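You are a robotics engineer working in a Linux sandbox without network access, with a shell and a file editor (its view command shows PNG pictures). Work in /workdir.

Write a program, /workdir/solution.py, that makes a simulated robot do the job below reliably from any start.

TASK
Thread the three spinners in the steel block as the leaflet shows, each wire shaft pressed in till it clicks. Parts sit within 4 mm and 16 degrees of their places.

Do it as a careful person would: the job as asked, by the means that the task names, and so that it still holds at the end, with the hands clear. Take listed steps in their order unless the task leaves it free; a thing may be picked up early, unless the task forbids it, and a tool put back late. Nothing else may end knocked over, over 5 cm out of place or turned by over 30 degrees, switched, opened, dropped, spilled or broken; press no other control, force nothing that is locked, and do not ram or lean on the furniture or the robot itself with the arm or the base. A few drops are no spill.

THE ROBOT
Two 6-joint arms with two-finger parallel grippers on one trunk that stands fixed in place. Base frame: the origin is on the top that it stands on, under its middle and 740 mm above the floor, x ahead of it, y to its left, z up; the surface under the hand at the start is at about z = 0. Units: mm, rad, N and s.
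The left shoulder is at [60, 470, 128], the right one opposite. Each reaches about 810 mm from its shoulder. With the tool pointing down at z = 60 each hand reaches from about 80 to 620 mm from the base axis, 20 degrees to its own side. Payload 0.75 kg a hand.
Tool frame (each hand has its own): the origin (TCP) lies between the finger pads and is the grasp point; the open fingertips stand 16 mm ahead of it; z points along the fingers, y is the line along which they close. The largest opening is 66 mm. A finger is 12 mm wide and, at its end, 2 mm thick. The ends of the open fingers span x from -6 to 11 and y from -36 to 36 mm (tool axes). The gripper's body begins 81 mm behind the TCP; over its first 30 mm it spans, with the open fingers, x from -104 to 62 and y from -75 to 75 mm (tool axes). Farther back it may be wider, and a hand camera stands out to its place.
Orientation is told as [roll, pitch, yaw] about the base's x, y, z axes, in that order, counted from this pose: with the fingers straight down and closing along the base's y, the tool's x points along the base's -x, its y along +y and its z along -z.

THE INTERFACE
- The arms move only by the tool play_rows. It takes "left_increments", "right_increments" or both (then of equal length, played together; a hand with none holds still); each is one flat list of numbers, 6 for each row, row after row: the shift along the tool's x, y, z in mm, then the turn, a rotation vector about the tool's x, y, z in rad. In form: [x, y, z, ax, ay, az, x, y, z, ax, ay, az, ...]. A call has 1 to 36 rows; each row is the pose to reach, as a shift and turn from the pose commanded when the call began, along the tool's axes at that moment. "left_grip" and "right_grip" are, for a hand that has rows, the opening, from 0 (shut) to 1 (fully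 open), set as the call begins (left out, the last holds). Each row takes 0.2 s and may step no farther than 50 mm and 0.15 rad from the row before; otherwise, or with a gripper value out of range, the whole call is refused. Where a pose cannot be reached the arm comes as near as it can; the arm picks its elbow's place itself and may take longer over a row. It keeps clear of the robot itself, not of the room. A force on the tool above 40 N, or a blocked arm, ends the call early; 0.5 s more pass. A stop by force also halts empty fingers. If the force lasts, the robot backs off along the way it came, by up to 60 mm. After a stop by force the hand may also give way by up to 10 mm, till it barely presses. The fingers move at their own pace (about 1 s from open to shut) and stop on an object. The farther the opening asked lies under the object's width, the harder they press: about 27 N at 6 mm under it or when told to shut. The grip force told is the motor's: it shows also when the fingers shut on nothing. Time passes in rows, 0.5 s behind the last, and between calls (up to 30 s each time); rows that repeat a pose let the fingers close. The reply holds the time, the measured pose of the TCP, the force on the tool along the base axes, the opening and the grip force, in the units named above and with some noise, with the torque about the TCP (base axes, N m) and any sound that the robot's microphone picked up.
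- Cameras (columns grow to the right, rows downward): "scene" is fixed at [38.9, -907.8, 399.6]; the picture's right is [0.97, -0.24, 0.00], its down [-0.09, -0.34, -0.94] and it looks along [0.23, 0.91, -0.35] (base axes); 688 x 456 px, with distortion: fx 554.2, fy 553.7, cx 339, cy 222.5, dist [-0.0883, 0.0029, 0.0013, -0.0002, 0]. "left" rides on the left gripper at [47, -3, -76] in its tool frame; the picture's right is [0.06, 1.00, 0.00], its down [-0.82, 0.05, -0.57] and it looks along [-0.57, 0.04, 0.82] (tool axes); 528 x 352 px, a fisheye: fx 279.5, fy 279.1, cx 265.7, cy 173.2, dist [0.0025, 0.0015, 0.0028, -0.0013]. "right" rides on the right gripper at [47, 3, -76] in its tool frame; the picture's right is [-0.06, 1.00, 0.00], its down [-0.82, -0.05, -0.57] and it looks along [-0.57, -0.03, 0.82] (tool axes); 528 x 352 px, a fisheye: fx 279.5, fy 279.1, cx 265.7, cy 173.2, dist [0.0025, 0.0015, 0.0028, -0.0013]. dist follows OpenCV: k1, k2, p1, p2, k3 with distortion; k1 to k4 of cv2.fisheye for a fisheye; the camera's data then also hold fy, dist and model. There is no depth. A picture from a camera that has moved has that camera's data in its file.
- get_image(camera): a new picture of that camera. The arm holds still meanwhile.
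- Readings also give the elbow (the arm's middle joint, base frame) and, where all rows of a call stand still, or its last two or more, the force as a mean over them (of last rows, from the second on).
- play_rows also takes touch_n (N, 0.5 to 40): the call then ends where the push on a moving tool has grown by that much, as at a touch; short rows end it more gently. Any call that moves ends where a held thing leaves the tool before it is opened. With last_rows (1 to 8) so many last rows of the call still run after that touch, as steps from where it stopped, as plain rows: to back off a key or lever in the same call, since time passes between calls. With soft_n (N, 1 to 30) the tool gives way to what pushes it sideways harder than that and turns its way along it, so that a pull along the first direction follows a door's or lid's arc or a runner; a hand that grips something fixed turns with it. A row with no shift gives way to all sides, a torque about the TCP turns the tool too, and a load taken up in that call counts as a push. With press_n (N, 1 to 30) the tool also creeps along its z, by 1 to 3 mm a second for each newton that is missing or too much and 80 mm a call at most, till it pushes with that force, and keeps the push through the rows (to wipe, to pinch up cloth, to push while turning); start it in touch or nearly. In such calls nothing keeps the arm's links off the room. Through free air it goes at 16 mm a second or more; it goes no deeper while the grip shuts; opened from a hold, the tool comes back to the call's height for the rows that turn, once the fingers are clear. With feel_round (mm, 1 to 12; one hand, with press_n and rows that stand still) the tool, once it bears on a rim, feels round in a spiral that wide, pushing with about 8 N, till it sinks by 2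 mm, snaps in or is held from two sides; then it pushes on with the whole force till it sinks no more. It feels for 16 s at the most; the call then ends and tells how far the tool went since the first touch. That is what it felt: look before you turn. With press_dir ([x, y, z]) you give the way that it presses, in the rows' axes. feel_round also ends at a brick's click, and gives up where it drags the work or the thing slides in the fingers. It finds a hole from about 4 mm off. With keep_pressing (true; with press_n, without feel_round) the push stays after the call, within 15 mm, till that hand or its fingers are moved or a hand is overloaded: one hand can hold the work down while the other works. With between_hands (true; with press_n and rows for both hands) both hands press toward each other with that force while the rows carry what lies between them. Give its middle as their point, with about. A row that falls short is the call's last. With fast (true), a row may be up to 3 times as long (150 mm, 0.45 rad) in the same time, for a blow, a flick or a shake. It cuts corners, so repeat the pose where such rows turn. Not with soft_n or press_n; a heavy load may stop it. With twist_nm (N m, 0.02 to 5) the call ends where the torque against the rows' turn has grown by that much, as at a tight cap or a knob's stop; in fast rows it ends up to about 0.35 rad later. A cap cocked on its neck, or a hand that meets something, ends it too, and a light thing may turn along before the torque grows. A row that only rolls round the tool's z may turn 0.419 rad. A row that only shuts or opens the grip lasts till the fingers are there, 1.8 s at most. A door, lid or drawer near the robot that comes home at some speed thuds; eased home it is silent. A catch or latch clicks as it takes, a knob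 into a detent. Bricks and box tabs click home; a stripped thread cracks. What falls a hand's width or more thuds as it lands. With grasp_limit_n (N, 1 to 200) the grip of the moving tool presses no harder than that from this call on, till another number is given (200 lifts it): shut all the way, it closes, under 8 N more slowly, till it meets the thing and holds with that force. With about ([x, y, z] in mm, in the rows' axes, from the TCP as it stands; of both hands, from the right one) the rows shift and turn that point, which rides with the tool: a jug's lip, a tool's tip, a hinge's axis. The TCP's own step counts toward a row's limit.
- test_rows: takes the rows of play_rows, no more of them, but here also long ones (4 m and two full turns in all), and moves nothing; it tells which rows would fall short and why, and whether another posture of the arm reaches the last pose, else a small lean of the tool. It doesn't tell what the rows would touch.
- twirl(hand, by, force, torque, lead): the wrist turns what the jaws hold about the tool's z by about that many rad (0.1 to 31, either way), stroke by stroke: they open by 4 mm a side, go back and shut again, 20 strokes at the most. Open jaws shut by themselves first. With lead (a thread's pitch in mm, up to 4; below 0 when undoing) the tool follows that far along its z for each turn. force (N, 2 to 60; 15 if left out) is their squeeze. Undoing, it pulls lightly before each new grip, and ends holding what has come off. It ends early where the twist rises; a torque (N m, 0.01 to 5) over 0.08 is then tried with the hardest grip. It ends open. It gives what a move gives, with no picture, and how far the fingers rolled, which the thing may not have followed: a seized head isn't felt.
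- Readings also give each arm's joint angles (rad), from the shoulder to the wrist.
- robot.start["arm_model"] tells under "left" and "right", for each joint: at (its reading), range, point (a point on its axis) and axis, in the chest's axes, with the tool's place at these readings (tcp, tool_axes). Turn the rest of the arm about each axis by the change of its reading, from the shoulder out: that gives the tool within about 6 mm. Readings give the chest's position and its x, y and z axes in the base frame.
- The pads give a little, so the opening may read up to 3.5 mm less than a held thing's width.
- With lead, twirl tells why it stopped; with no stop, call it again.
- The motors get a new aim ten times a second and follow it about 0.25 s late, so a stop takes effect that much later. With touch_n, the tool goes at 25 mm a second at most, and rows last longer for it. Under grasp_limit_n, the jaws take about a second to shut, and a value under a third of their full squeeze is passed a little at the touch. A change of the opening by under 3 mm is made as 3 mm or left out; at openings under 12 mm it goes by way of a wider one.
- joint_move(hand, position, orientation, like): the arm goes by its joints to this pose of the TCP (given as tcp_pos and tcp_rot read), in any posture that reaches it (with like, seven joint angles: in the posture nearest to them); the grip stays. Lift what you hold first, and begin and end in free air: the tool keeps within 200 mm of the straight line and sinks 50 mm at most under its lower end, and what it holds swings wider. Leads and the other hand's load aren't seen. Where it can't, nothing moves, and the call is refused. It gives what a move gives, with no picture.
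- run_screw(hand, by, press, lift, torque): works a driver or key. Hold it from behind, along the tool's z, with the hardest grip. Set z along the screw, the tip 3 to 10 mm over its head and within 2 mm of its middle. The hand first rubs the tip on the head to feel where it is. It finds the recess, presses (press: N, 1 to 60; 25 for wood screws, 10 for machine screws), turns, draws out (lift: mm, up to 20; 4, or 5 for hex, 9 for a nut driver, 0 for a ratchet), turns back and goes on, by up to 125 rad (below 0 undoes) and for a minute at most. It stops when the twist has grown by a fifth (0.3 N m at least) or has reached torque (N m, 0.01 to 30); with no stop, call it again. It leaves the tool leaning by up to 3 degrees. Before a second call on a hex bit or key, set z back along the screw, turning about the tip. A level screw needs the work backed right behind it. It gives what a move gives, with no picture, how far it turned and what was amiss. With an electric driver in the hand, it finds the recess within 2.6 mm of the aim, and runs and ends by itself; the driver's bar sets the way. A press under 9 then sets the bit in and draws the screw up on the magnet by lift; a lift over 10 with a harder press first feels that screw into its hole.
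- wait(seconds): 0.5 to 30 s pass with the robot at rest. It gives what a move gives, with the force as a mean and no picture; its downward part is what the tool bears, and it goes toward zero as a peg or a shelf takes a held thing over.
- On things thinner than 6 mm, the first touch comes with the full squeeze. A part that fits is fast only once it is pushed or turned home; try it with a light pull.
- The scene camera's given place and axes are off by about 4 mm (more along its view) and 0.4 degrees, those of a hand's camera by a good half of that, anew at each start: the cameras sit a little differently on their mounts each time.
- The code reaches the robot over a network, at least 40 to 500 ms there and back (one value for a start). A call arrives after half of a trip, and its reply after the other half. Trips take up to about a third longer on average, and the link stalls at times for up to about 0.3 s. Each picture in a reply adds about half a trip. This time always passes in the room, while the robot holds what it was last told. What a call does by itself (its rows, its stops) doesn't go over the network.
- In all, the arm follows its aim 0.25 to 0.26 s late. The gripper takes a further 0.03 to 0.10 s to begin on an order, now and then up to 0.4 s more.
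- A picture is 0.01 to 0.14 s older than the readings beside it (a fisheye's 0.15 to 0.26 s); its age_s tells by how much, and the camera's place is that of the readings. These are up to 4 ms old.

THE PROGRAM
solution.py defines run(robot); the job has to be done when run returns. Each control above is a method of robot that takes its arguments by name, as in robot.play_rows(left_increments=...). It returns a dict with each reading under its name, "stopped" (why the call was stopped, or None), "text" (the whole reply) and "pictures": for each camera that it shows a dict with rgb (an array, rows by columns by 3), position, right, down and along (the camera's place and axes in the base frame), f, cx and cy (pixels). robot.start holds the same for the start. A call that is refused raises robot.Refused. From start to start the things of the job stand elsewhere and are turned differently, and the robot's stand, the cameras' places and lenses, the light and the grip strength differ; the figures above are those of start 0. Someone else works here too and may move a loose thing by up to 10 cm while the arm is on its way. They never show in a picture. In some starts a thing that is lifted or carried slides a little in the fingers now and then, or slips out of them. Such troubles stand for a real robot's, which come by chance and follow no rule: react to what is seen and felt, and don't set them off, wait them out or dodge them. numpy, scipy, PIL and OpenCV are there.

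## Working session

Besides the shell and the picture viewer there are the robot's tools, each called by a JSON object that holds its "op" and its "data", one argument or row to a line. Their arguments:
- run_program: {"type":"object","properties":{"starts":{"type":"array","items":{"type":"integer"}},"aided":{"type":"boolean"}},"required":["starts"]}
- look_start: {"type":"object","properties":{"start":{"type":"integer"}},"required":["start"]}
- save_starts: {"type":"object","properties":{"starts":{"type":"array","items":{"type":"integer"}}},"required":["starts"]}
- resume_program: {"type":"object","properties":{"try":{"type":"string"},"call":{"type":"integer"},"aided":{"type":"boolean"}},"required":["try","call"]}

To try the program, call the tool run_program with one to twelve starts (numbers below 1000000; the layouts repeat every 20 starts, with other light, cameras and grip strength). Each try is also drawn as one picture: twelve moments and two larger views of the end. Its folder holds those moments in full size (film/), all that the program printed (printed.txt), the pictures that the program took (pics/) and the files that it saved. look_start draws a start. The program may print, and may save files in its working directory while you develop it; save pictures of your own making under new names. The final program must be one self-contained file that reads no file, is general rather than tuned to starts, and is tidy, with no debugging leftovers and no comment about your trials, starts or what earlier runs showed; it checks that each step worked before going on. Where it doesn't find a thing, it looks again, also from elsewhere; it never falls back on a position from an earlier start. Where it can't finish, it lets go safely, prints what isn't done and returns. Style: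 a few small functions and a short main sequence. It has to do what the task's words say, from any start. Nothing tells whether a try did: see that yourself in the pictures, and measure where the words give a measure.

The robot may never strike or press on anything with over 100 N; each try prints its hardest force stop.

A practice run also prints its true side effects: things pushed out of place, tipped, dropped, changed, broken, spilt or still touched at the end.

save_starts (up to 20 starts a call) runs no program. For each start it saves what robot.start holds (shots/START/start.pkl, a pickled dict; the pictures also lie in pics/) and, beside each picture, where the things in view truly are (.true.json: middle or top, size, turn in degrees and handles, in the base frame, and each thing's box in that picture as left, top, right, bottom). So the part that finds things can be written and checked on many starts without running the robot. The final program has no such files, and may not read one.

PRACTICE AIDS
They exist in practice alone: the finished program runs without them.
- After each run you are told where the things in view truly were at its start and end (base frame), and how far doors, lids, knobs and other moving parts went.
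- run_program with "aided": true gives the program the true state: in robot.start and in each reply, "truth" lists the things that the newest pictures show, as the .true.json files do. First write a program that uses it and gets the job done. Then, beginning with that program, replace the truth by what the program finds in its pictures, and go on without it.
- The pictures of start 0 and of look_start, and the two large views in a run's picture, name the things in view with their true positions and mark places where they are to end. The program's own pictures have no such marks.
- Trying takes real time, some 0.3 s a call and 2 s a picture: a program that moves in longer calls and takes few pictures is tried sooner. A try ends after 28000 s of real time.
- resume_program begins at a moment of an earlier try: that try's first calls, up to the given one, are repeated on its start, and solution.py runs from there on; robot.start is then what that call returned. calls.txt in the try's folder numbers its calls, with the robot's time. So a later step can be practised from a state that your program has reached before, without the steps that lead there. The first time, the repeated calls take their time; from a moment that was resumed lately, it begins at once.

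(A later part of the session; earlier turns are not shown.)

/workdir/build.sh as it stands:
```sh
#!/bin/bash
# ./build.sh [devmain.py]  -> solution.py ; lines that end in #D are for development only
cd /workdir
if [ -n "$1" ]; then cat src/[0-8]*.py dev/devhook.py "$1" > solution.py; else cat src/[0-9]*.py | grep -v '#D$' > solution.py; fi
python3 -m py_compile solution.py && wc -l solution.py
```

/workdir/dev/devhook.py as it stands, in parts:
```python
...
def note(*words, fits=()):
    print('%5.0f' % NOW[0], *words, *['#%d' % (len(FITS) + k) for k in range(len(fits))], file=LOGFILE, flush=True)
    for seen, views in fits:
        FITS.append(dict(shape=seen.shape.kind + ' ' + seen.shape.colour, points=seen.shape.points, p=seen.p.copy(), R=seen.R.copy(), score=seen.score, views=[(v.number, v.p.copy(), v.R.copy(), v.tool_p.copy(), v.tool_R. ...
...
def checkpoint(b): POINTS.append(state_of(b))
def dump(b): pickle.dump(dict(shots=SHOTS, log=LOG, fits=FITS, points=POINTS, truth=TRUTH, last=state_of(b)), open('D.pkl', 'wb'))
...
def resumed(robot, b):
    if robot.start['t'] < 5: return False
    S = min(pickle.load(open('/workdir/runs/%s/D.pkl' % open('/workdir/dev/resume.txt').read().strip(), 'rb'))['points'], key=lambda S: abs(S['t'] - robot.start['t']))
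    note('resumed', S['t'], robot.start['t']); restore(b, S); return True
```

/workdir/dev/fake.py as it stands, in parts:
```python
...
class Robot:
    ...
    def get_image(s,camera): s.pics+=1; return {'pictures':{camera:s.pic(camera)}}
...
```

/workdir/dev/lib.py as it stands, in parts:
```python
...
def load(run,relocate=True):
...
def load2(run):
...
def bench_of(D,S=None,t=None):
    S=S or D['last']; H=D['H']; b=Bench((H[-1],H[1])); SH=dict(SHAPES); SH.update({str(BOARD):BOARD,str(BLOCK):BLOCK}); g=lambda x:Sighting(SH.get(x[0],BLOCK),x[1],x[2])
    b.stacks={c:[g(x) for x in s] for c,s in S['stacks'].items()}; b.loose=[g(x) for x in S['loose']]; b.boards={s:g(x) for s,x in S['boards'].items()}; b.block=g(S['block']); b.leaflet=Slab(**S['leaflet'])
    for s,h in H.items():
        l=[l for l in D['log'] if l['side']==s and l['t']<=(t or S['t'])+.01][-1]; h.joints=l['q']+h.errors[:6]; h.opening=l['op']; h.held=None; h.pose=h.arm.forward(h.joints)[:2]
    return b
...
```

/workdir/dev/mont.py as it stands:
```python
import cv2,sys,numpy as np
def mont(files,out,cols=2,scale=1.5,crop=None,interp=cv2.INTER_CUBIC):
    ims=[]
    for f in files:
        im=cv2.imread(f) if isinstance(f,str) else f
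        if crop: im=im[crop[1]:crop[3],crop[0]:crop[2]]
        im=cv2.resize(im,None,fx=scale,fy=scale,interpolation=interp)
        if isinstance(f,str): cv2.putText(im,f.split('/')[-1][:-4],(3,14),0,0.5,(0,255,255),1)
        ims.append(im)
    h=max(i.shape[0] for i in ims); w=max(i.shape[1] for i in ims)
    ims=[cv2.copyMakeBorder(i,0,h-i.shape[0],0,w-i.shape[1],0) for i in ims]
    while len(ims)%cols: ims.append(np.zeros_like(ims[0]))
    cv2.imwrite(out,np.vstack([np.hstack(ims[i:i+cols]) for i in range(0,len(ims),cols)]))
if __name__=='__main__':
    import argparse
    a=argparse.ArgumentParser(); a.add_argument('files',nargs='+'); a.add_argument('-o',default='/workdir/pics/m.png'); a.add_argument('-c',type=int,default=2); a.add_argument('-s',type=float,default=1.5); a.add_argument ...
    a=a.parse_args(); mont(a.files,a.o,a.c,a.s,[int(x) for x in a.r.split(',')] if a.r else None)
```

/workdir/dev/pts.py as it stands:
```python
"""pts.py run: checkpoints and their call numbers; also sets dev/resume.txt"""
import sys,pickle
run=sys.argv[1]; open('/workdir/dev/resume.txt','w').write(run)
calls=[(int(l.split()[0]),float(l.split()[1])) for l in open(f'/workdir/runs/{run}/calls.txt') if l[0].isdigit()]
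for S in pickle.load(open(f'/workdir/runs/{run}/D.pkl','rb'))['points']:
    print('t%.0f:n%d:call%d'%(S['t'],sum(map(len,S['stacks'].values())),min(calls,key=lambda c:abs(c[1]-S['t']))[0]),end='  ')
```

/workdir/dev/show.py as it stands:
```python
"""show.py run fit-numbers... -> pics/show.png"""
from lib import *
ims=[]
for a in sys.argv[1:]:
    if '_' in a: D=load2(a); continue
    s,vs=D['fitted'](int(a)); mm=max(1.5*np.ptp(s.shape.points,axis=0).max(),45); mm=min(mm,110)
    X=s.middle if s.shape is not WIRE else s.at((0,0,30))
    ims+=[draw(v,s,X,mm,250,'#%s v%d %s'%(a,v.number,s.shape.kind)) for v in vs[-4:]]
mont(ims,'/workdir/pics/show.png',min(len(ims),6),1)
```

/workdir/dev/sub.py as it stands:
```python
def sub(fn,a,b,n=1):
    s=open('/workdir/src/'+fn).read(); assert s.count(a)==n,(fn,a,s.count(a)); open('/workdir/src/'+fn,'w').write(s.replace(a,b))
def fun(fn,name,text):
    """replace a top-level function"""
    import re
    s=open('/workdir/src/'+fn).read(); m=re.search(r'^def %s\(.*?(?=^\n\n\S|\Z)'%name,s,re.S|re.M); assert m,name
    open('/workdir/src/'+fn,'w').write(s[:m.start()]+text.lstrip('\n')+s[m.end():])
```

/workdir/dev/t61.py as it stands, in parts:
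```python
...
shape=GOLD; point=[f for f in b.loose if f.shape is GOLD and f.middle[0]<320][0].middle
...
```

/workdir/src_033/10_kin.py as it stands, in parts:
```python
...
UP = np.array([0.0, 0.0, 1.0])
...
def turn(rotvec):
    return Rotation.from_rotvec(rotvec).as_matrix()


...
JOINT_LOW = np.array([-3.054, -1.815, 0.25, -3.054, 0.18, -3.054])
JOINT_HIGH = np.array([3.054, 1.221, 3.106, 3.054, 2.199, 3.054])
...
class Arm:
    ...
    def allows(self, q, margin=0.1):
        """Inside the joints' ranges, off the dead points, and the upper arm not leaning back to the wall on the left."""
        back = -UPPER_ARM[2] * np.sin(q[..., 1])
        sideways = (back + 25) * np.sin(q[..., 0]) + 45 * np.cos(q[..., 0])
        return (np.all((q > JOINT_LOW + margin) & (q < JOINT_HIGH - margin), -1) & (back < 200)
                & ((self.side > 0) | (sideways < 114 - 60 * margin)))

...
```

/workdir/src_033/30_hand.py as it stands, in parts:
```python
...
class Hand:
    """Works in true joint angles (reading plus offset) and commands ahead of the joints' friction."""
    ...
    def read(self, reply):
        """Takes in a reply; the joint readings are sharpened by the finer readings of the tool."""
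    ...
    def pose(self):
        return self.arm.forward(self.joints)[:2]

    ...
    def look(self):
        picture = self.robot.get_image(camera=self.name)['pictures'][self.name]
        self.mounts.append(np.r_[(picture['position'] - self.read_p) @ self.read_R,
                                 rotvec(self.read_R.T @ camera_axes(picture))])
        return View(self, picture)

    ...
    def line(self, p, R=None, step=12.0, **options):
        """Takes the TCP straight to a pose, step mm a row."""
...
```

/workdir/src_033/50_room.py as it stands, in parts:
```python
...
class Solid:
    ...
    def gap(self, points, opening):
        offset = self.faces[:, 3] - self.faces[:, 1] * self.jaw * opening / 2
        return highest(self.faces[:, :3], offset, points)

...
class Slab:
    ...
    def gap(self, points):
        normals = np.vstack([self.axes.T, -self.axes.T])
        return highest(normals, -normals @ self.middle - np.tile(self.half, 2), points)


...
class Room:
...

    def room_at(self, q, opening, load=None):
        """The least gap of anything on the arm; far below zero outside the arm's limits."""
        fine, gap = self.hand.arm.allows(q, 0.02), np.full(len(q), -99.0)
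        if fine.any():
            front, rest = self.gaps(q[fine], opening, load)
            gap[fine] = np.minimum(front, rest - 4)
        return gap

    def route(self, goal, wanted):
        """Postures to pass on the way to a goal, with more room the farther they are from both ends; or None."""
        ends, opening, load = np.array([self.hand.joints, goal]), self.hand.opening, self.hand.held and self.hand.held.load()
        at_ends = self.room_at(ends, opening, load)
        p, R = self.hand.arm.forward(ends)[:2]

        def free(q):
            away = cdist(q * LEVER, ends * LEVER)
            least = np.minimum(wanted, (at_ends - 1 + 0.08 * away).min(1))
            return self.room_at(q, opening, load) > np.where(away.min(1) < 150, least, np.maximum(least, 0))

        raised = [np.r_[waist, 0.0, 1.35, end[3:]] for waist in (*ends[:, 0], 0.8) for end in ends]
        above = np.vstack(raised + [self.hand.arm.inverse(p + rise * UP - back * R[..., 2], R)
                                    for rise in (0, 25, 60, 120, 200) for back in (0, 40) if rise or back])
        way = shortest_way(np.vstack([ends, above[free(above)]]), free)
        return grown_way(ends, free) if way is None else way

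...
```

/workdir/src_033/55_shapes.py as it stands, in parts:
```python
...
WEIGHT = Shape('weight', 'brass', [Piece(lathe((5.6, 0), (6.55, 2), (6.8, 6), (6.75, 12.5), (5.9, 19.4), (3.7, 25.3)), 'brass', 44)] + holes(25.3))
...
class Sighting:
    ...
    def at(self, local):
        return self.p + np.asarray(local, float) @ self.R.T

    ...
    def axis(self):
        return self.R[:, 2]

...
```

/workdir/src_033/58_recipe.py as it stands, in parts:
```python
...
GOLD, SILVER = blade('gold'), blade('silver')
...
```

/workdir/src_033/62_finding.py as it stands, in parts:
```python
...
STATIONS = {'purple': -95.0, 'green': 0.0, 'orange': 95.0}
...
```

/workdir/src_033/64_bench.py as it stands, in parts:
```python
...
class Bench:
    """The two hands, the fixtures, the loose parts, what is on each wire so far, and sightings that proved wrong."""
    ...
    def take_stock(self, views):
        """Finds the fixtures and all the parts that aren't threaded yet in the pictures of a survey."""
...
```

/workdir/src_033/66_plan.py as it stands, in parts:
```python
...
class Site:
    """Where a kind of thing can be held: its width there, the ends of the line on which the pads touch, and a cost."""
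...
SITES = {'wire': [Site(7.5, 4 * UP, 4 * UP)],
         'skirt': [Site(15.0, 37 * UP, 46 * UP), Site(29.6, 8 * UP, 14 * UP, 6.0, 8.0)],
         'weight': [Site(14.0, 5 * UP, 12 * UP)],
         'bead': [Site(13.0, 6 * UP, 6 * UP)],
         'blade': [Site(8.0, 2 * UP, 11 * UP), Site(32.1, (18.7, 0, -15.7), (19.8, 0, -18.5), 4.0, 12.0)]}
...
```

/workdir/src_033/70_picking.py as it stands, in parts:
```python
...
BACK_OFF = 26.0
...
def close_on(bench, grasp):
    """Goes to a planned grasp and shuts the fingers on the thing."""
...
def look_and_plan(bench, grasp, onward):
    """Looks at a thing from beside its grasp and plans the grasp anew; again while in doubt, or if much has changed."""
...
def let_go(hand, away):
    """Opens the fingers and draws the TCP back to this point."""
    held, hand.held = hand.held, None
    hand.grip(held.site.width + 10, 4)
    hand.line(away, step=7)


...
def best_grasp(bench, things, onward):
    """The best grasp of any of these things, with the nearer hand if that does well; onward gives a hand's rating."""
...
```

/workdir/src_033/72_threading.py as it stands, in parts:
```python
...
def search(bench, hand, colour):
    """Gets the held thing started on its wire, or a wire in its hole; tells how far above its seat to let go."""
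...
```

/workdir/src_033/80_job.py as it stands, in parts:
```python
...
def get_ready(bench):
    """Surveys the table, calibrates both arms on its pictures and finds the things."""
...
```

View /workdir/pics/show.png

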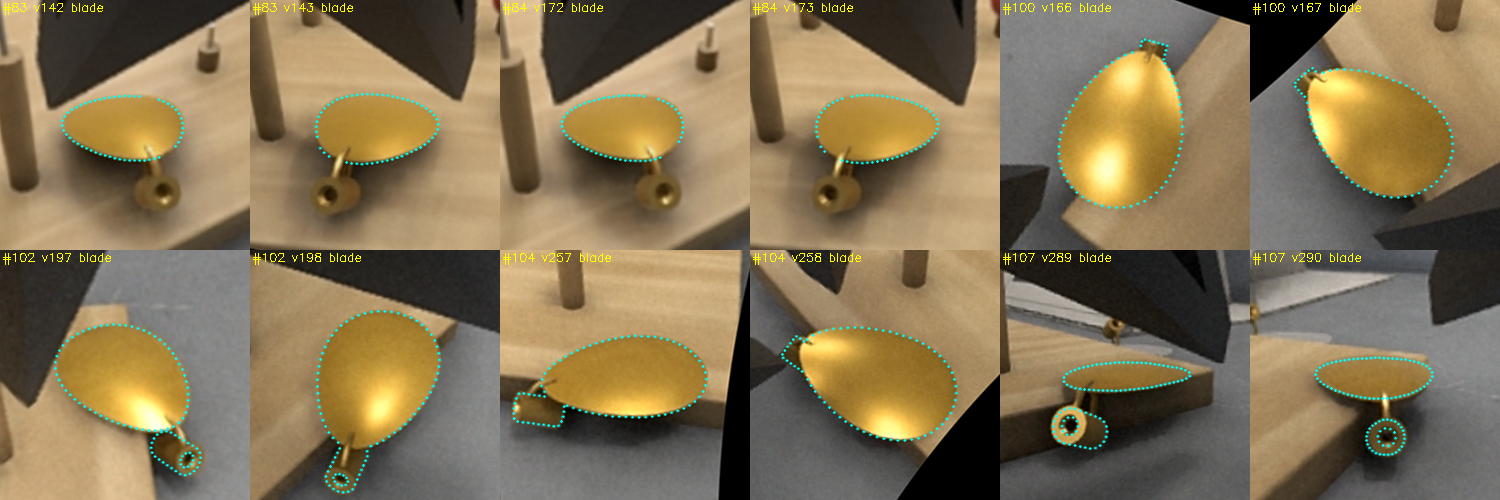

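```bash
cd /workdir/dev; export OPENBLAS_NUM_THREADS=1; awk '$1>=1828' ../runs/034_start132/log.txt | cut -c1-200; grep -A40 "===== purple silver" ../runs/034_start139/log.txt | grep -v "depth\|hover\|loose"| cut -c1-200 | head -32
```

```text
 1828 ===== purple silver blade cpu 120 calls 873
 1828  plan None
 1828 !!!!! no way to grasp the silver blade ['attempt', 'fetch']
 1955  plan None
 1955 !!!!! no way to grasp the silver blade ['attempt', 'fetch']
 2084  plan None
 2084 !!!!! no way to grasp the silver blade ['attempt', 'fetch']
 2219  plan None
 2219  shift right silver blade at [ 404.4 -188.2    5.9] tilt 56 cost 19.0 w32 op40 lean -80 slant 37 pad [-3.0 14.5]
 2237   sharpen silver blade score 0.34 match 0.82 moved [ 0.2 -0.3 -0.6] turned 2.4 tilt 56.5 low 1.1 #109
 2243   sharpen silver blade score 0.34 match 0.78 moved [ 0.3 -0.2 -0.7] turned 2.5 tilt 56.5 low 0.8 #110
 2243 !!!!! no way to grasp the silver blade ['attempt', 'fetch', 'pick_up', 'look_and_plan']
 2379  plan None
 2379  shift right silver blade at [ 404.4 -187.8    5.9] tilt 56 cost 20.8 w32 op40 lean -80 slant 38 pad [-3.0 14.5]
 2397   sharpen silver blade score 0.32 match 0.82 moved [ 0.3 -0.4 -0.8] turned 2.5 tilt 56.2 low 0.6 #111
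 2403   sharpen silver blade score 0.30 match 0.80 moved [ 0.3 -0.5 -0.5] turned 2.5 tilt 56.2 low 0.9 #112
 2403 !!!!! no way to grasp the silver blade ['attempt', 'fetch', 'pick_up', 'look_and_plan']
 2341 ===== purple silver blade cpu 161 calls 1053
 2341  plan right silver blade at [ 454.1 -233.7   35.4] tilt 43 cost 20.7 w8 op21 lean 30 slant 46 pad [ 2.5 14.5]
 2341  shift right silver blade at [ 454.1 -233.7   35.4] tilt 43 cost 14.7 w32 op40 lean -10 slant 44 pad [ 7.5 14.5]
 2355   sharpen silver blade score 0.31 match 0.43 moved [-1.0  7.0 -8.9] turned 24.3 tilt 35.9 low -4.4 #123
 2365   sharpen silver blade score 0.31 match 0.46 moved [-0.8  2.5 -8.1] turned 13.4 tilt 40.2 low -2.8 #124
 2365 !!!!! no way to grasp the silver blade ['attempt', 'fetch', 'pick_up', 'look_and_plan']
 2513  plan None
 2513 !!!!! no way to grasp the silver blade ['attempt', 'fetch']
 2654  plan None
 2654  shift right silver blade at [ 454.6 -232.7   35.9] tilt 36 cost 24.7 w8 op21 lean -10 slant 35 pad [ 7.5 14.5]
 2676   sharpen silver blade score 0.33 match 0.46 moved [ 0.2  1.3 -8.6] turned 6.2 tilt 31.2 low -8.3 #125
 2683   sharpen silver blade score 0.33 match 0.44 moved [-0.2  0.6 -6.4] turned 5.8 tilt 34.2 low -6.0 #126
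 2683   replanned right silver blade at [ 453.8 -233.7   30.9] tilt 34 cost 28.3 w8 op21 lean -10 slant 35 pad [ 7.5 14.5]
 2697   shut 0.0 off [-0.0  0.3  0.4] [-0.1  0.1  0.1]
 2700 !!!!! the fingers missed the silver blade ['attempt', 'fetch', 'pick_up', 'close_on']
 2844  plan right silver blade at [ 285.9 -353.3   15.3] tilt 50 cost 2.8 w8 op21 lean 40 slant 10 pad [ 5.0 12.5]
 2864   sharpen silver blade score 0.58 match 0.72 moved [-0.3 -0.6 -0.8] turned 0.3 tilt 49.2 low 11.7 #127
 2864   replanned right silver blade at [ 285.6 -353.9   14.6] tilt 49 cost 3.0 w8 op21 lean 40 slant 9 pad [ 5.0 12.5]
 2878   shut 7.2 off [ 1.2  0.7 -0.3] [-0.3  0.1 -0.0]
 2878   in hand y -0.8 #128
 2880   held score 0.50 match 0.68 moved [-0.4  0.2  1.3] turned [0.4 0.0 0.5] y 0.16 lean 40 op 7.2 #129
 2880   descent cost 0.5 heading 0 above 1
 2899   held score 0.52 match 0.75 moved [-1.2  0.1  0.4] turned [-0.3  0.1  0.5] y 0.14 lean 40 op 7.2 #130
 2899   target match 0.30 moved [-0.5  0.2  0.0] #131
 2899   descent cost 0.5 heading 0 above 1
 2920   held score 0.48 match 0.69 moved [-0.6 -0.1  0.0] turned [-0.1  0.1  0.1] y -0.14 lean 40 op 7.2 #132
 2934   held score 0.45 match 0.69 moved [-0.6  0.1  0.0] turned [-0.2  0.1  0.7] y 0.08 lean 40 op 7.2 #133
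```

```bash
cd /workdir/dev; export OPENBLAS_NUM_THREADS=1; python3 show.py 034_start132 109 034_start139 123 125 127 >/dev/null; python3 - <<'E'
from lib import *
import json
for s in range(20):
    T={}
    for f in glob.glob(f'/workdir/shots/{s}/pics/*.true.json'):
        d=json.load(open(f)); d=d if isinstance(d,list) else d.get('things',d)
        for t in d:
            if 'blade' in t['name']: T[tuple(t['centre'])]=t.get('tilt')
    print(s,[(int(k[0]),int(k[1]),int(k[2]),v) for k,v in T.items()],end='  ' if s%2==0 else '\n')
E
```

```text
0 [(451, -315, 8, 120), (382, -240, 17, 45), (362, -445, 5, 45)]  1 [(366, -393, 9, 60), (460, -356, 7, 61), (385, -197, 9, 60)]
2 [(334, -238, 9, 60), (341, -295, 9, 60), (302, -108, 5, 45)]  3 [(346, -216, 20, 120), (394, -266, 17, 45), (451, -163, 8, 120)]
4 [(365, -281, 11, 30), (375, -196, 9, 60), (276, -219, 17, 45)]  5 [(347, -162, 9, 60), (304, -317, 12, 33), (247, -172, 17, 45)]
6 [(282, -259, 17, 45), (259, -142, 17, 45), (203, -319, 17, 45)]  7 [(405, -298, 5, 45), (333, -222, 17, 45), (390, -185, 16, 42)]
8 [(175, -112, 5, 45), (403, -327, 8, 120), (241, -131, 9, 60)]  9 [(340, -329, 17, 45), (430, -370, 9, 60), (281, -387, 17, 45)]
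10 [(482, -229, 8, 120), (418, -324, 9, 60), (462, -186, 9, 60)]  11 [(360, -348, 17, 45), (246, -403, 5, 45), (348, -212, 17, 45)]
12 [(410, -198, 6, 55), (339, -369, 5, 45), (261, -329, 9, 60)]  13 [(299, -235, 17, 45), (419, -164, 5, 45), (307, -82, 15, 57)]
14 [(466, -210, 5, 45), (358, -329, 17, 45), (358, -171, 9, 60)]  15 [(450, -173, 5, 45), (415, -227, 17, 45), (235, -166, 9, 60)]
16 [(431, -269, 11, 30), (273, -393, 9, 60), (337, -358, 11, 30)]  17 [(139, -165, 5, 45), (444, -301, 8, 120), (302, -167, 17, 46)]
18 [(460, -438, 8, 120), (327, -375, 12, 31), (345, -184, 12, 33)]  19 [(300, -345, 17, 45), (234, -406, 5, 45), (338, -151, 9, 60)]
```

View /workdir/pics/show.png

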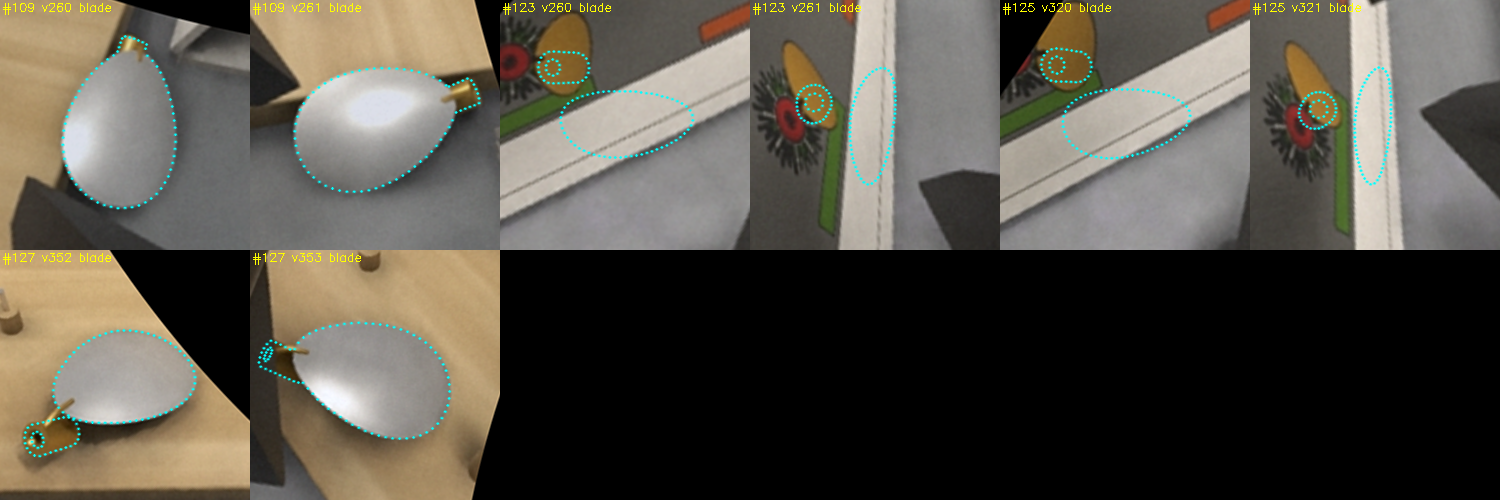

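```bash
cd /workdir/dev; python3 - <<'E'
import re,glob
out=[]
for f in sorted(glob.glob('/workdir/runs/03[24]_*/log.txt')):
    L=open(f).read().splitlines(); mode=''
    for i,l in enumerate(L):
        w=l.split()
        if len(w)<2: continue
        if w[1] in('plan','shift','turn'): mode=w[1]
        if w[1]=='replanned': last=l
        if w[1]=='shut' and 'blade' in last and mode!='turn':
            nxt=' '.join(L[i+1:i+4]); ok='miss' if 'missed' in nxt else 'slip' if 'left the' in nxt else 'ok'
            m=re.search(r'tilt (\d+) cost (\S+) w(\d+) op(\d+) lean (\S+) slant (\d+) pad \[(.*)\]',last)
            out.append((float(m[2]),f.split('/')[3][2:].replace('_start','/'),mode,m[1],'w'+m[3],'op'+m[4],m[5],m[6],m[7].split(),ok))
seen=set()
for o in sorted(out):
    k=(o[1],o[3],o[5],o[-1],o[6])
    if k in seen: continue
    seen.add(k)
    if o[0]>2.5 or o[-1]!='ok': print(*o)
print(sum(o[-1]=='ok' for o in out if o[0]<=2.5))
E
```

```text
0.5 4/124 shift 94 w8 op21 -70 24 ['2.5', '8.0'] miss
0.5 4/124 shift 95 w8 op21 -70 25 ['2.5', '8.0'] miss
2.3 2/13 plan 97 w8 op21 70 27 ['2.5', '10.5'] miss
2.5 2/2 plan 95 w8 op21 70 25 ['2.5', '10.5'] miss
2.6 2/19 plan 97 w8 op21 80 17 ['2.5', '10.5'] miss
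2.8 2/2 plan 50 w8 op21 40 10 ['5.0', '12.5'] ok
2.9 2/1 plan 0 w8 op21 10 10 ['2.5', '8.0'] ok
2.9 2/2 plan 96 w8 op21 70 26 ['2.5', '10.5'] miss
3.0 2/19 plan 49 w8 op21 60 11 ['7.5', '12.5'] ok
3.0 2/6 plan 49 w8 op21 30 19 ['2.5', '14.5'] ok
3.0 4/139 plan 49 w8 op21 40 9 ['5.0', '12.5'] ok
3.1 2/18 plan 36 w8 op21 40 10 ['5.0', '12.5'] ok
3.1 2/2 plan 48 w8 op21 60 12 ['7.5', '12.5'] ok
3.1 4/132 shift 66 w8 op21 -60 6 ['-3.0', '12.5'] ok
3.2 4/122 shift 64 w8 op16 60 4 ['7.5', '12.5'] ok
3.6 2/13 plan 48 w8 op21 40 11 ['7.5', '14.5'] ok
3.6 2/13 plan 48 w8 op21 60 12 ['7.5', '12.5'] ok
3.6 2/13 plan 50 w8 op21 40 10 ['5.0', '12.5'] ok
3.8 2/18 plan 119 w8 op21 100 19 ['-0.0', '10.5'] ok
3.8 4/139 plan 49 w8 op21 30 19 ['2.5', '14.5'] ok
4.2 2/1 plan 64 w8 op21 50 14 ['5.0', '14.5'] ok
4.2 4/139 shift 65 w32 op45 -70 5 ['2.5', '10.5'] ok
4.3 4/138 plan 49 w8 op21 40 10 ['5.0', '12.5'] ok
4.4 4/138 plan 35 w8 op21 10 25 ['2.5', '14.5'] ok
4.5 4/130 shift 64 w8 op21 -70 13 ['-5.5', '14.5'] ok
4.7 2/2 plan 64 w8 op16 60 5 ['7.5', '12.5'] ok
4.7 4/139 plan 48 w8 op21 60 12 ['7.5', '12.5'] ok
4.8 4/138 shift 36 w8 op21 50 26 ['7.5', '14.5'] ok
4.9 2/1 plan 63 w8 op21 70 13 ['10.0', '14.5'] ok
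4.9 2/18 plan 35 w8 op21 40 10 ['5.0', '12.5'] ok
5.0 2/14 plan 49 w8 op21 60 11 ['7.5', '12.5'] ok
5.0 2/6 plan 49 w8 op21 -40 9 ['0.0', '12.5'] ok
5.1 4/134 plan 50 w8 op21 20 30 ['2.5', '14.5'] ok
5.2 4/122 plan 49 w8 op21 40 9 ['5.0', '12.5'] ok
5.3 2/17 plan 117 w8 op21 110 13 ['0.0', '12.5'] ok
5.3 4/130 plan 50 w8 op21 40 10 ['5.0', '12.5'] ok
5.4 4/122 plan 49 w8 op21 60 11 ['7.5', '12.5'] ok
5.5 4/122 plan 64 w8 op21 60 4 ['7.5', '12.5'] ok
5.5 4/132 plan 49 w8 op21 40 9 ['5.0', '12.5'] ok
5.5 4/134 shift 48 w8 op21 60 21 ['10.0', '14.5'] ok
5.7 2/13 plan 44 w8 op16 40 24 ['7.5', '14.5'] ok
5.7 2/14 plan 65 w8 op21 50 15 ['7.5', '14.5'] ok
5.8 4/132 plan 50 w8 op21 40 10 ['5.0', '12.5'] ok
6.0 4/138 plan 119 w8 op21 80 39 ['0.0', '10.5'] ok
6.3 4/134 plan 64 w8 op21 40 24 ['5.0', '14.5'] ok
7.0 2/1 plan 62 w8 op21 60 15 ['10.0', '14.5'] ok
7.0 4/134 plan 49 w8 op21 60 11 ['7.5', '12.5'] ok
7.2 2/1 plan 70 w8 op21 20 56 ['5.0', '8.0'] miss
7.5 2/14 plan 48 w8 op21 60 21 ['10.0', '14.5'] ok
9.9 2/13 plan 58 w8 op21 60 27 ['10.0', '14.5'] slip
10.3 4/130 shift 64 w32 op45 -100 36 ['-3.0', '14.5'] slip
11.0 4/130 shift 64 w32 op45 -90 26 ['-3.0', '14.5'] slip
11.9 4/130 shift 63 w8 op21 70 28 ['10.0', '14.5'] miss
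11.9 4/130 shift 65 w8 op16 -50 18 ['-5.5', '14.5'] miss
12.1 2/6 shift 48 w8 op16 50 24 ['10.0', '14.5'] ok
28.3 4/139 shift 34 w8 op21 -10 35 ['7.5', '14.5'] miss
6
```

```bash
cd /workdir/dev; export OPENBLAS_NUM_THREADS=1; cat >> lib.py <<'E'
def truth_of(s):
    T={}
    for f in glob.glob(f'/workdir/shots/{s%20}/pics/*.true.json'):
        d=json.load(open(f)); d=d if isinstance(d,list) else d.get('things',d)
        for t in d:
            if 'centre' in t: T[tuple(t['centre'])]=t
    return list(T.values())
def resurvey(run):
    """the first survey of a run, with the present code"""
    D=load2(run); b=bench_of(D,D['points'][0]); b.loose=[]; b.block=None; b.stacks={c:[] for c in STATIONS}
    b.take_stock([D['view'](n) for n in range(28)]); return b,D
E
cat > t64.py <<'E'
from lib import *
import lib
_id=identify
def identify(shape,p,views):
    s=_id(shape,p,views)
    if shape is SILVER: print('   ',shape,p,'->',s.middle,'score %.2f match %.2f'%(s.score,s.match),'tilt %.0f'%np.degrees(np.arccos(s.axis[2])),len(views),'leaflet gap %.0f'%B.leaflet.gap(s.at(shape.points)).min(),'low %.0f'%s.at(shape.points)[:,2].min())
    return s
lib.identify=identify
for run in sys.argv[1:]:
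    D=load2(run); B=bench_of(D,D['points'][0]); print(run,B.leaflet.middle,B.leaflet.axes[:,0])
    b,D=resurvey(run)
E
python3 t64.py 034_start139 034_start132 034_start138
```

```text
034_start139 [ 517.28 -109.76  -50.32] [ 0.86  0.02 -0.5 ]
    silver blade [ 303. -335.   19.] -> [ 302.08 -337.48   20.24] score 0.50 match 0.72 tilt 50 7 leaflet gap 103 low 12
    silver blade [ 438. -254.   19.] -> [ 440.31 -249.11   27.25] score 0.52 match 0.64 tilt 47 7 leaflet gap -6 low 8
    silver blade [ 441. -314.   19.] -> [ 441.32 -306.56   17.68] score 0.11 match 0.52 tilt 72 7 leaflet gap -13 low 2
    silver blade [ 435. -200.   19.] -> [ 430.64 -197.23   25.42] score 0.05 match 0.33 tilt 69 7 leaflet gap -10 low 11
034_start132 [503.51  30.44 -50.37] [ 0.86 -0.01 -0.5 ]
    silver blade [ 423. -155.   19.] -> [ 415.8  -156.65   15.54] score 0.22 match 0.51 tilt 132 7 leaflet gap -4 low 6
    silver blade [ 408. -209.   19.] -> [ 411.1  -207.75   10.26] score 0.47 match 0.69 tilt 56 7 leaflet gap 5 low -0
    silver blade [ 423. -104.   19.] -> [ 425.23 -101.85   15.55] score 0.14 match 0.49 tilt 73 7 leaflet gap -18 low -0
    silver blade [423. -47.  19.] -> [425.39 -53.56  15.97] score 0.13 match 0.53 tilt 75 7 leaflet gap -16 low 0
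034_start138 [561.54 -19.26 -50.23] [ 0.86 -0.02 -0.5 ]
    silver blade [ 468. -440.    8.] -> [ 465.92 -443.04    3.85] score 0.43 match 0.76 tilt 120 7 leaflet gap 191 low 0
    silver blade [480. -98.  19.] -> [481.38 -98.95  18.7 ] score 0.21 match 0.50 tilt 65 7 leaflet gap -13 low 1
    silver blade [ 264. -299.   28.] -> [ 242.75 -302.23   18.88] score 0.04 match 0.35 tilt 44 7 leaflet gap 179 low 9
    silver blade [ 291. -395.    8.] -> [ 295.58 -391.83    2.21] score 0.21 match 0.36 tilt 68 6 leaflet gap 153 low -10
```

```bash
cd /workdir/dev; export OPENBLAS_NUM_THREADS=1; python3 - <<'E'
from sub import *
P='50_room.py'
sub(P,"""    def room_at(self, q, opening, load=None):""","""    def room_at(self, q, opening, load=None, margin=0.02):""")
sub(P,"self.hand.arm.allows(q, 0.02), np.full(len(q), -99.0)","self.hand.arm.allows(q, margin), np.full(len(q), -99.0)")
sub(P,"""        at_ends = self.room_at(ends, opening, load)
""","""        margin = min(np.minimum(ends - JOINT_LOW, JOINT_HIGH - ends).min() - 0.02, 0.02)
        at_ends = self.room_at(ends, opening, load, margin)
""")
sub(P,"return self.room_at(q, opening, load) > np.where","return self.room_at(q, opening, load, margin) > np.where")
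E
cat > m10.py <<'E'

def run(robot):
    bench = Bench((Hand(robot, 'left'), Hand(robot, 'right')))
    try:
        if not resumed(robot, bench): get_ready(bench)
        checkpoint(bench)
        thing = max([t for t in bench.loose if t.shape is WEIGHT], key=lambda t: t.p[2])
        free = lambda held: 0.0
        for mode in ('rock', 'light', 'nose', 'twist'):
            note('=====', mode)
            SITES['weight'] = [Site(14.0, 5 * UP, 12 * UP, force=4.0 if mode == 'light' else 200.0)] if mode != 'nose' else [Site(12.0, 20 * UP, 22 * UP)]
            grasp = best_grasp(bench, [thing], lambda h: (lambda held: 30 * (held.axis[2] > -0.9)))
            grasp = look_and_plan(bench, grasp, lambda held: 30 * (held.axis[2] > -0.9))
            hand = grasp.hand
            hand.held = close_on(bench, grasp)
            p, R = hand.pose; pivot = thing.at(7 * UP)
            def to(rise, spin=(0, 0, 0)):
                T = turn(np.radians(spin)); goal = pivot + T @ (p - pivot) + rise * UP
                hand.line(goal, T @ R, step=2, learn=False); note('   at', rise, spin, hand.pose[0] - goal, hand.force)
            to(3); to(6)
            if mode == 'rock':
                for spin in ((3, 0, 0), (0, 3, 0), (-3, 0, 0), (0, -3, 0), (0, 0, 0)): to(6.5, spin)
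            if mode == 'twist':
                for spin in ((0, 0, 10), (0, 0, -10), (0, 0, 0)): to(7, spin)
            to(9); to(11); hand.look(); to(4); to(0)
            let_go(hand, p - BACK_OFF * R[:, 2])
    except Exception: note(traceback.format_exc()); print(traceback.format_exc()[-600:])
    finally: dump(bench)
E
cd ..; ./build.sh dev/m10.py
```

```text
2194 solution.py
```

{"op": "run_program", "data": {
  "starts": [156],
  "aided": true
}}

```text
start 156: the program ran to its end; ended at 336 s after 158 calls; force stops 0; side effects: none; picture: runs/035_start156/film.png
truly, at the start (base frame, mm): steel threading block middle [289.0, -59.0, 11.0], turned 178.0 degrees; spinner skirt middle [346.0, 231.0, 36.0], turned 0.0 degrees; brass bullet weight middle [295.0, 173.0, 30.0], turned -172.0 degrees; spinner bead middle [261.0, -343.0, 26.0], turned -83.0 degrees; spinner bead middle [249.0, -252.0, 26.0], turned -83.0 degrees; spinner blade middle [431.0, -269.0, 11.0], turned -93.0 degrees; spinner bead middle [304.0, -268.0, 26.0], turned -83.0 degrees; spinner skirt middle [372.0, 172.0, 41.0], turned -89.0 degrees; brass bullet weight middle [295.0, 280.0, 25.0], turned 19.0 degrees; spinner bead middle [310.0, -314.0, 26.0], turned -83.0 degrees; spinner blade middle [273.0, -393.0, 9.0], turned 2.0 degrees; spinner bead middle [243.0, -207.0, 26.0], turned -83.0 degrees; spinner skirt middle [318.0, 400.0, 12.0], turned -35.0 degrees; brass bullet weight middle [384.0, 353.0, 7.0], turned -178.0 degrees; spinner bead middle [298.0, -223.0, 26.0], turned -83.0 degrees; spinner blade middle [337.0, -358.0, 11.0], turned -172.0 degrees
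truly, at the end (base frame, mm): steel threading block middle [289.0, -59.0, 11.0], turned 178.0 degrees; spinner skirt middle [344.0, 232.0, 36.0], turned -1.0 degrees; brass bullet weight middle [293.0, 175.0, 30.0], turned -179.0 degrees; spinner bead middle [261.0, -343.0, 26.0], turned -83.0 degrees; spinner bead middle [249.0, -252.0, 26.0], turned -83.0 degrees; spinner blade middle [431.0, -269.0, 11.0], turned -93.0 degrees; spinner bead middle [304.0, -268.0, 26.0], turned -83.0 degrees; spinner skirt middle [369.0, 173.0, 41.0], turned -89.0 degrees; brass bullet weight middle [293.0, 282.0, 25.0], turned 18.0 degrees; spinner bead middle [310.0, -314.0, 26.0], turned -83.0 degrees; spinner blade middle [273.0, -393.0, 9.0], turned 2.0 degrees; spinner bead middle [243.0, -207.0, 26.0], turned -83.0 degrees; brass bullet weight middle [384.0, 353.0, 7.0], turned -178.0 degrees; spinner bead middle [298.0, -223.0, 26.0], turned -83.0 degrees; spinner blade middle [337.0, -358.0, 11.0], turned -172.0 degrees; spinner bead middle [255.0, -298.0, 26.0], turned -83.0 degrees
```

```bash
cd /workdir/dev; export OPENBLAS_NUM_THREADS=1; cut -c1-150 ../runs/035_start156/log.txt | grep -v "in hand"; python3 - <<'E'
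from lib import *
D=load2('035_start156'); n=len(D['shots']); print(n,[round(s['opening']) for s in D['shots'][28:]])
mont([cv2.resize(D['view'](k).rgb[:176,132:396,::-1],None,fx=1.5,fy=1.5) for k in range(28,n) if D['shots'][k]['opening']<16],'/workdir/pics/a.png',4,1)
E
```

```text
  128 ready: misfit 0.25 412 19
  128 ===== rock
  156   sharpen brass weight score 0.46 match 0.49 moved [0.0 0.9 2.1] turned 1.3 tilt 0.1 low 18.0 #0
  156   replanned left brass weight at [306.4 170.6  18.0] tilt 0 cost 0.2 w14 op27 lean -0 slant 0 pad [-0.0  8.0]
  168   shut 12.5 off [-1.0 -0.9 -0.9] [ 0.1 -0.2 -0.0]
  170    at 3 (0, 0, 0) [ 0.5 -0.3 -1.2] [-4.7  3.6 -7.4]
  172    at 6 (0, 0, 0) [ 0.4  0.1 -3.7] [-1.0 -0.3 -8.9]
  174    at 6.5 (3, 0, 0) [ 0.8  0.2 -1.8] [-9.3 11.4 -4.1]
  176    at 6.5 (0, 3, 0) [ 0.3  1.1 -3.8] [ 8.9 -9.2 -2.0]
  178    at 6.5 (-3, 0, 0) [-0.1  1.4 -5.3] [  9.8 -11.2  -4.3]
  180    at 6.5 (0, -3, 0) [ 1.1  0.0 -3.4] [-0.2  2.6 -9.2]
  182    at 6.5 (0, 0, 0) [ 1.8 -0.6 -0.8] [-7.7  9.1 -2.8]
  184    at 9 (0, 0, 0) [ 0.6  0.8 -3.3] [ 6.5 -6.1 -6.0]
  187    at 11 (0, 0, 0) [-0.6  2.2 -5.3] [ 5.8 -6.1 -6.8]
  189    at 4 (0, 0, 0) [0.6 0.0 0.7] [ 6.5 -6.2 -0.4]
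  191    at 0 (0, 0, 0) [0.7 0.7 1.7] [ 0.6  0.4 14.7]
  195 ===== light
  203   sharpen brass weight score 0.48 match 0.52 moved [ 1.0  0.3 -0.5] turned 0.0 tilt 0.1 low 17.5 #2
  203   replanned left brass weight at [307.4 171.0  17.5] tilt 0 cost 0.3 w14 op27 lean 10 slant 10 pad [2.5 8.0]
  226   shut 13.4 off [-0.2 -1.2  0.2] [-0.3  0.0 -0.1]
  228    at 3 (0, 0, 0) [-0.7  0.5 -2.9] [ -1.5   1.8 -10.3]
  230    at 6 (0, 0, 0) [-0.9  0.7 -4.5] [  2.1  -1.9 -10.5]
  232    at 9 (0, 0, 0) [-0.8  0.7 -3.8] [  0.9  -1.8 -11.9]
  234    at 11 (0, 0, 0) [-0.5  0.3 -4.2] [ -0.5  -0.3 -12.2]
  236    at 4 (0, 0, 0) [-0.5  0.3 -2.2] [ 2.5 -1.9  2.8]
  238    at 0 (0, 0, 0) [-0.5  0.3  0.7] [-0.2  0.8  8.1]
  242 ===== nose
  255   sharpen brass weight score 0.44 match 0.47 moved [-2.5  0.7  0.5] turned 0.1 tilt 0.0 low 18.1 #4
  255   replanned left brass weight at [304.9 171.7  18.1] tilt 0 cost 0.5 w12 op25 lean -0 slant 0 pad [-0.0 12.5]
  271   shut 10.9 off [-1.0  0.1  0.5] [0.0 0.1 0.3]
  273    at 3 (0, 0, 0) [-0.7  0.9 -2.4] [-1.7  0.9 -9.9]
  275    at 6 (0, 0, 0) [-0.7  1.1 -3.1] [ -1.4   0.4 -11.7]
  277    at 9 (0, 0, 0) [-0.4  0.8 -3.6] [ 2.2 -0.5 -9.4]
  279    at 11 (0, 0, 0) [ 0.4  0.2 -3.2] [  3.4  -3.5 -10.2]
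  282    at 4 (0, 0, 0) [-0.8  0.8  0.3] [ 11.7 -11.0  -4.5]
  284    at 0 (0, 0, 0) [-1.3  0.4  0.9] [ 5.7 -3.2 13.3]
  288 ===== twist
  300   sharpen brass weight score 0.48 match 0.53 moved [-0.1  0.1 -0.1] turned 0.1 tilt 0.0 low 18.0 #6
  300   replanned left brass weight at [304.8 171.8  18.0] tilt 0 cost 0.0 w14 op27 lean 10 slant 10 pad [2.5 8.0]
  312   shut 12.5 off [ 0.2 -0.9  0.7] [ 0.2  0.1 -0.0]
  314    at 3 (0, 0, 0) [-0.5  0.4 -2.4] [  3.0  -2.1 -12.4]
  316    at 6 (0, 0, 0) [-0.5  1.0 -2.9] [  1.7  -2.8 -10.7]
  318    at 7 (0, 0, 10) [ 0.2 -0.5 -2.1] [ 4.1 -2.5 -9.6]
  321    at 7 (0, 0, -10) [-0.7  1.2 -1.7] [ -1.1  -1.1 -12.7]
  323    at 7 (0, 0, 0) [-1.0  0.9 -2.2] [ 7.3 -7.2 -6.3]
  325    at 9 (0, 0, 0) [-0.9  0.6 -1.5] [  0.0  -1.7 -12.2]
  327    at 11 (0, 0, 0) [-0.8  1.0 -2.7] [ -0.3  -1.0 -13.2]
  330    at 4 (0, 0, 0) [ 0.1  0.6 -1.1] [ 2.9 -0.9  3.7]
  332    at 0 (0, 0, 0) [-0.6  1.0  0.2] [2.7 0.2 7.8]
40 [27, 27, 12, 28, 28, 13, 24, 24, 11, 27, 27, 12]
```

View /workdir/pics/a.png

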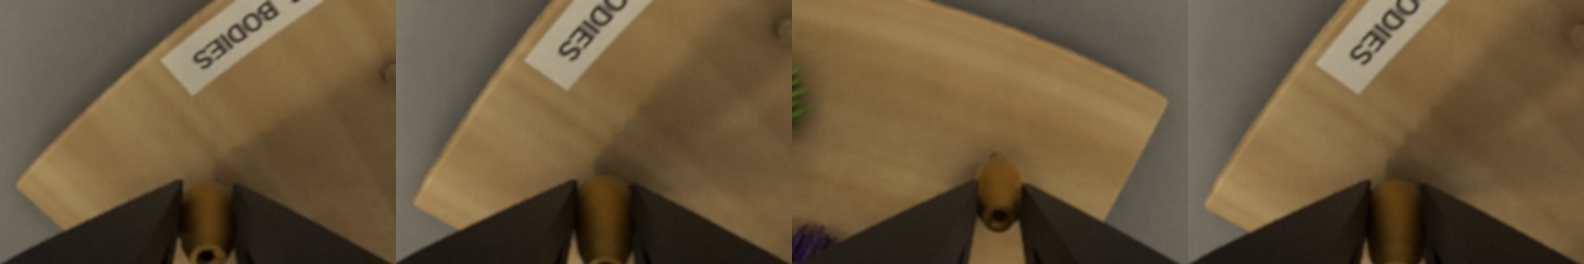

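```bash
cd /workdir; cat > dev/m10.py <<'E'

def run(robot):
    bench = Bench((Hand(robot, 'left'), Hand(robot, 'right')))
    try:
        if not resumed(robot, bench): get_ready(bench)
        checkpoint(bench)
        thing = max([t for t in bench.loose if t.shape is WEIGHT], key=lambda t: t.p[2])
        grasp = best_grasp(bench, [thing], lambda h: (lambda held: 30 * (held.axis[2] > -0.99)))
        grasp = look_and_plan(bench, grasp, lambda held: 30 * (held.axis[2] > -0.99))
        hand = grasp.hand
        hand.held = close_on(bench, grasp)
        p, R = hand.pose; pivot = thing.at(7 * UP)
        def to(rise, spin=(0, 0, 0), show=True):
            T = turn(np.radians(spin)); goal = pivot + T @ (p - pivot) + rise * UP
            hand.line(goal, T @ R, step=2, learn=False)
            truth = robot.get_image(camera='scene')['truth'] if show else []
            note('   at', rise, spin, hand.pose[0] - goal, [(t['name'][-6:], t['centre'][2], t.get('tilt')) for t in truth if 'centre' in t and t['centre'][1] > 100 and t['centre'][1] < 240])
        to(0); to(4); to(8)
        for k in range(5):
            to(8, (0, 0, 50), False); to(8, (0, 0, -50))
        to(8); to(14); to(20); to(8); to(0)
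        let_go(hand, p - BACK_OFF * R[:, 2])
    except Exception: note(traceback.format_exc()); print(traceback.format_exc()[-600:])
    finally: dump(bench)
E
./build.sh dev/m10.py; cd dev; python3 pts.py 035_start156
```

```text
2190 solution.py
t128:n0:call62  
```

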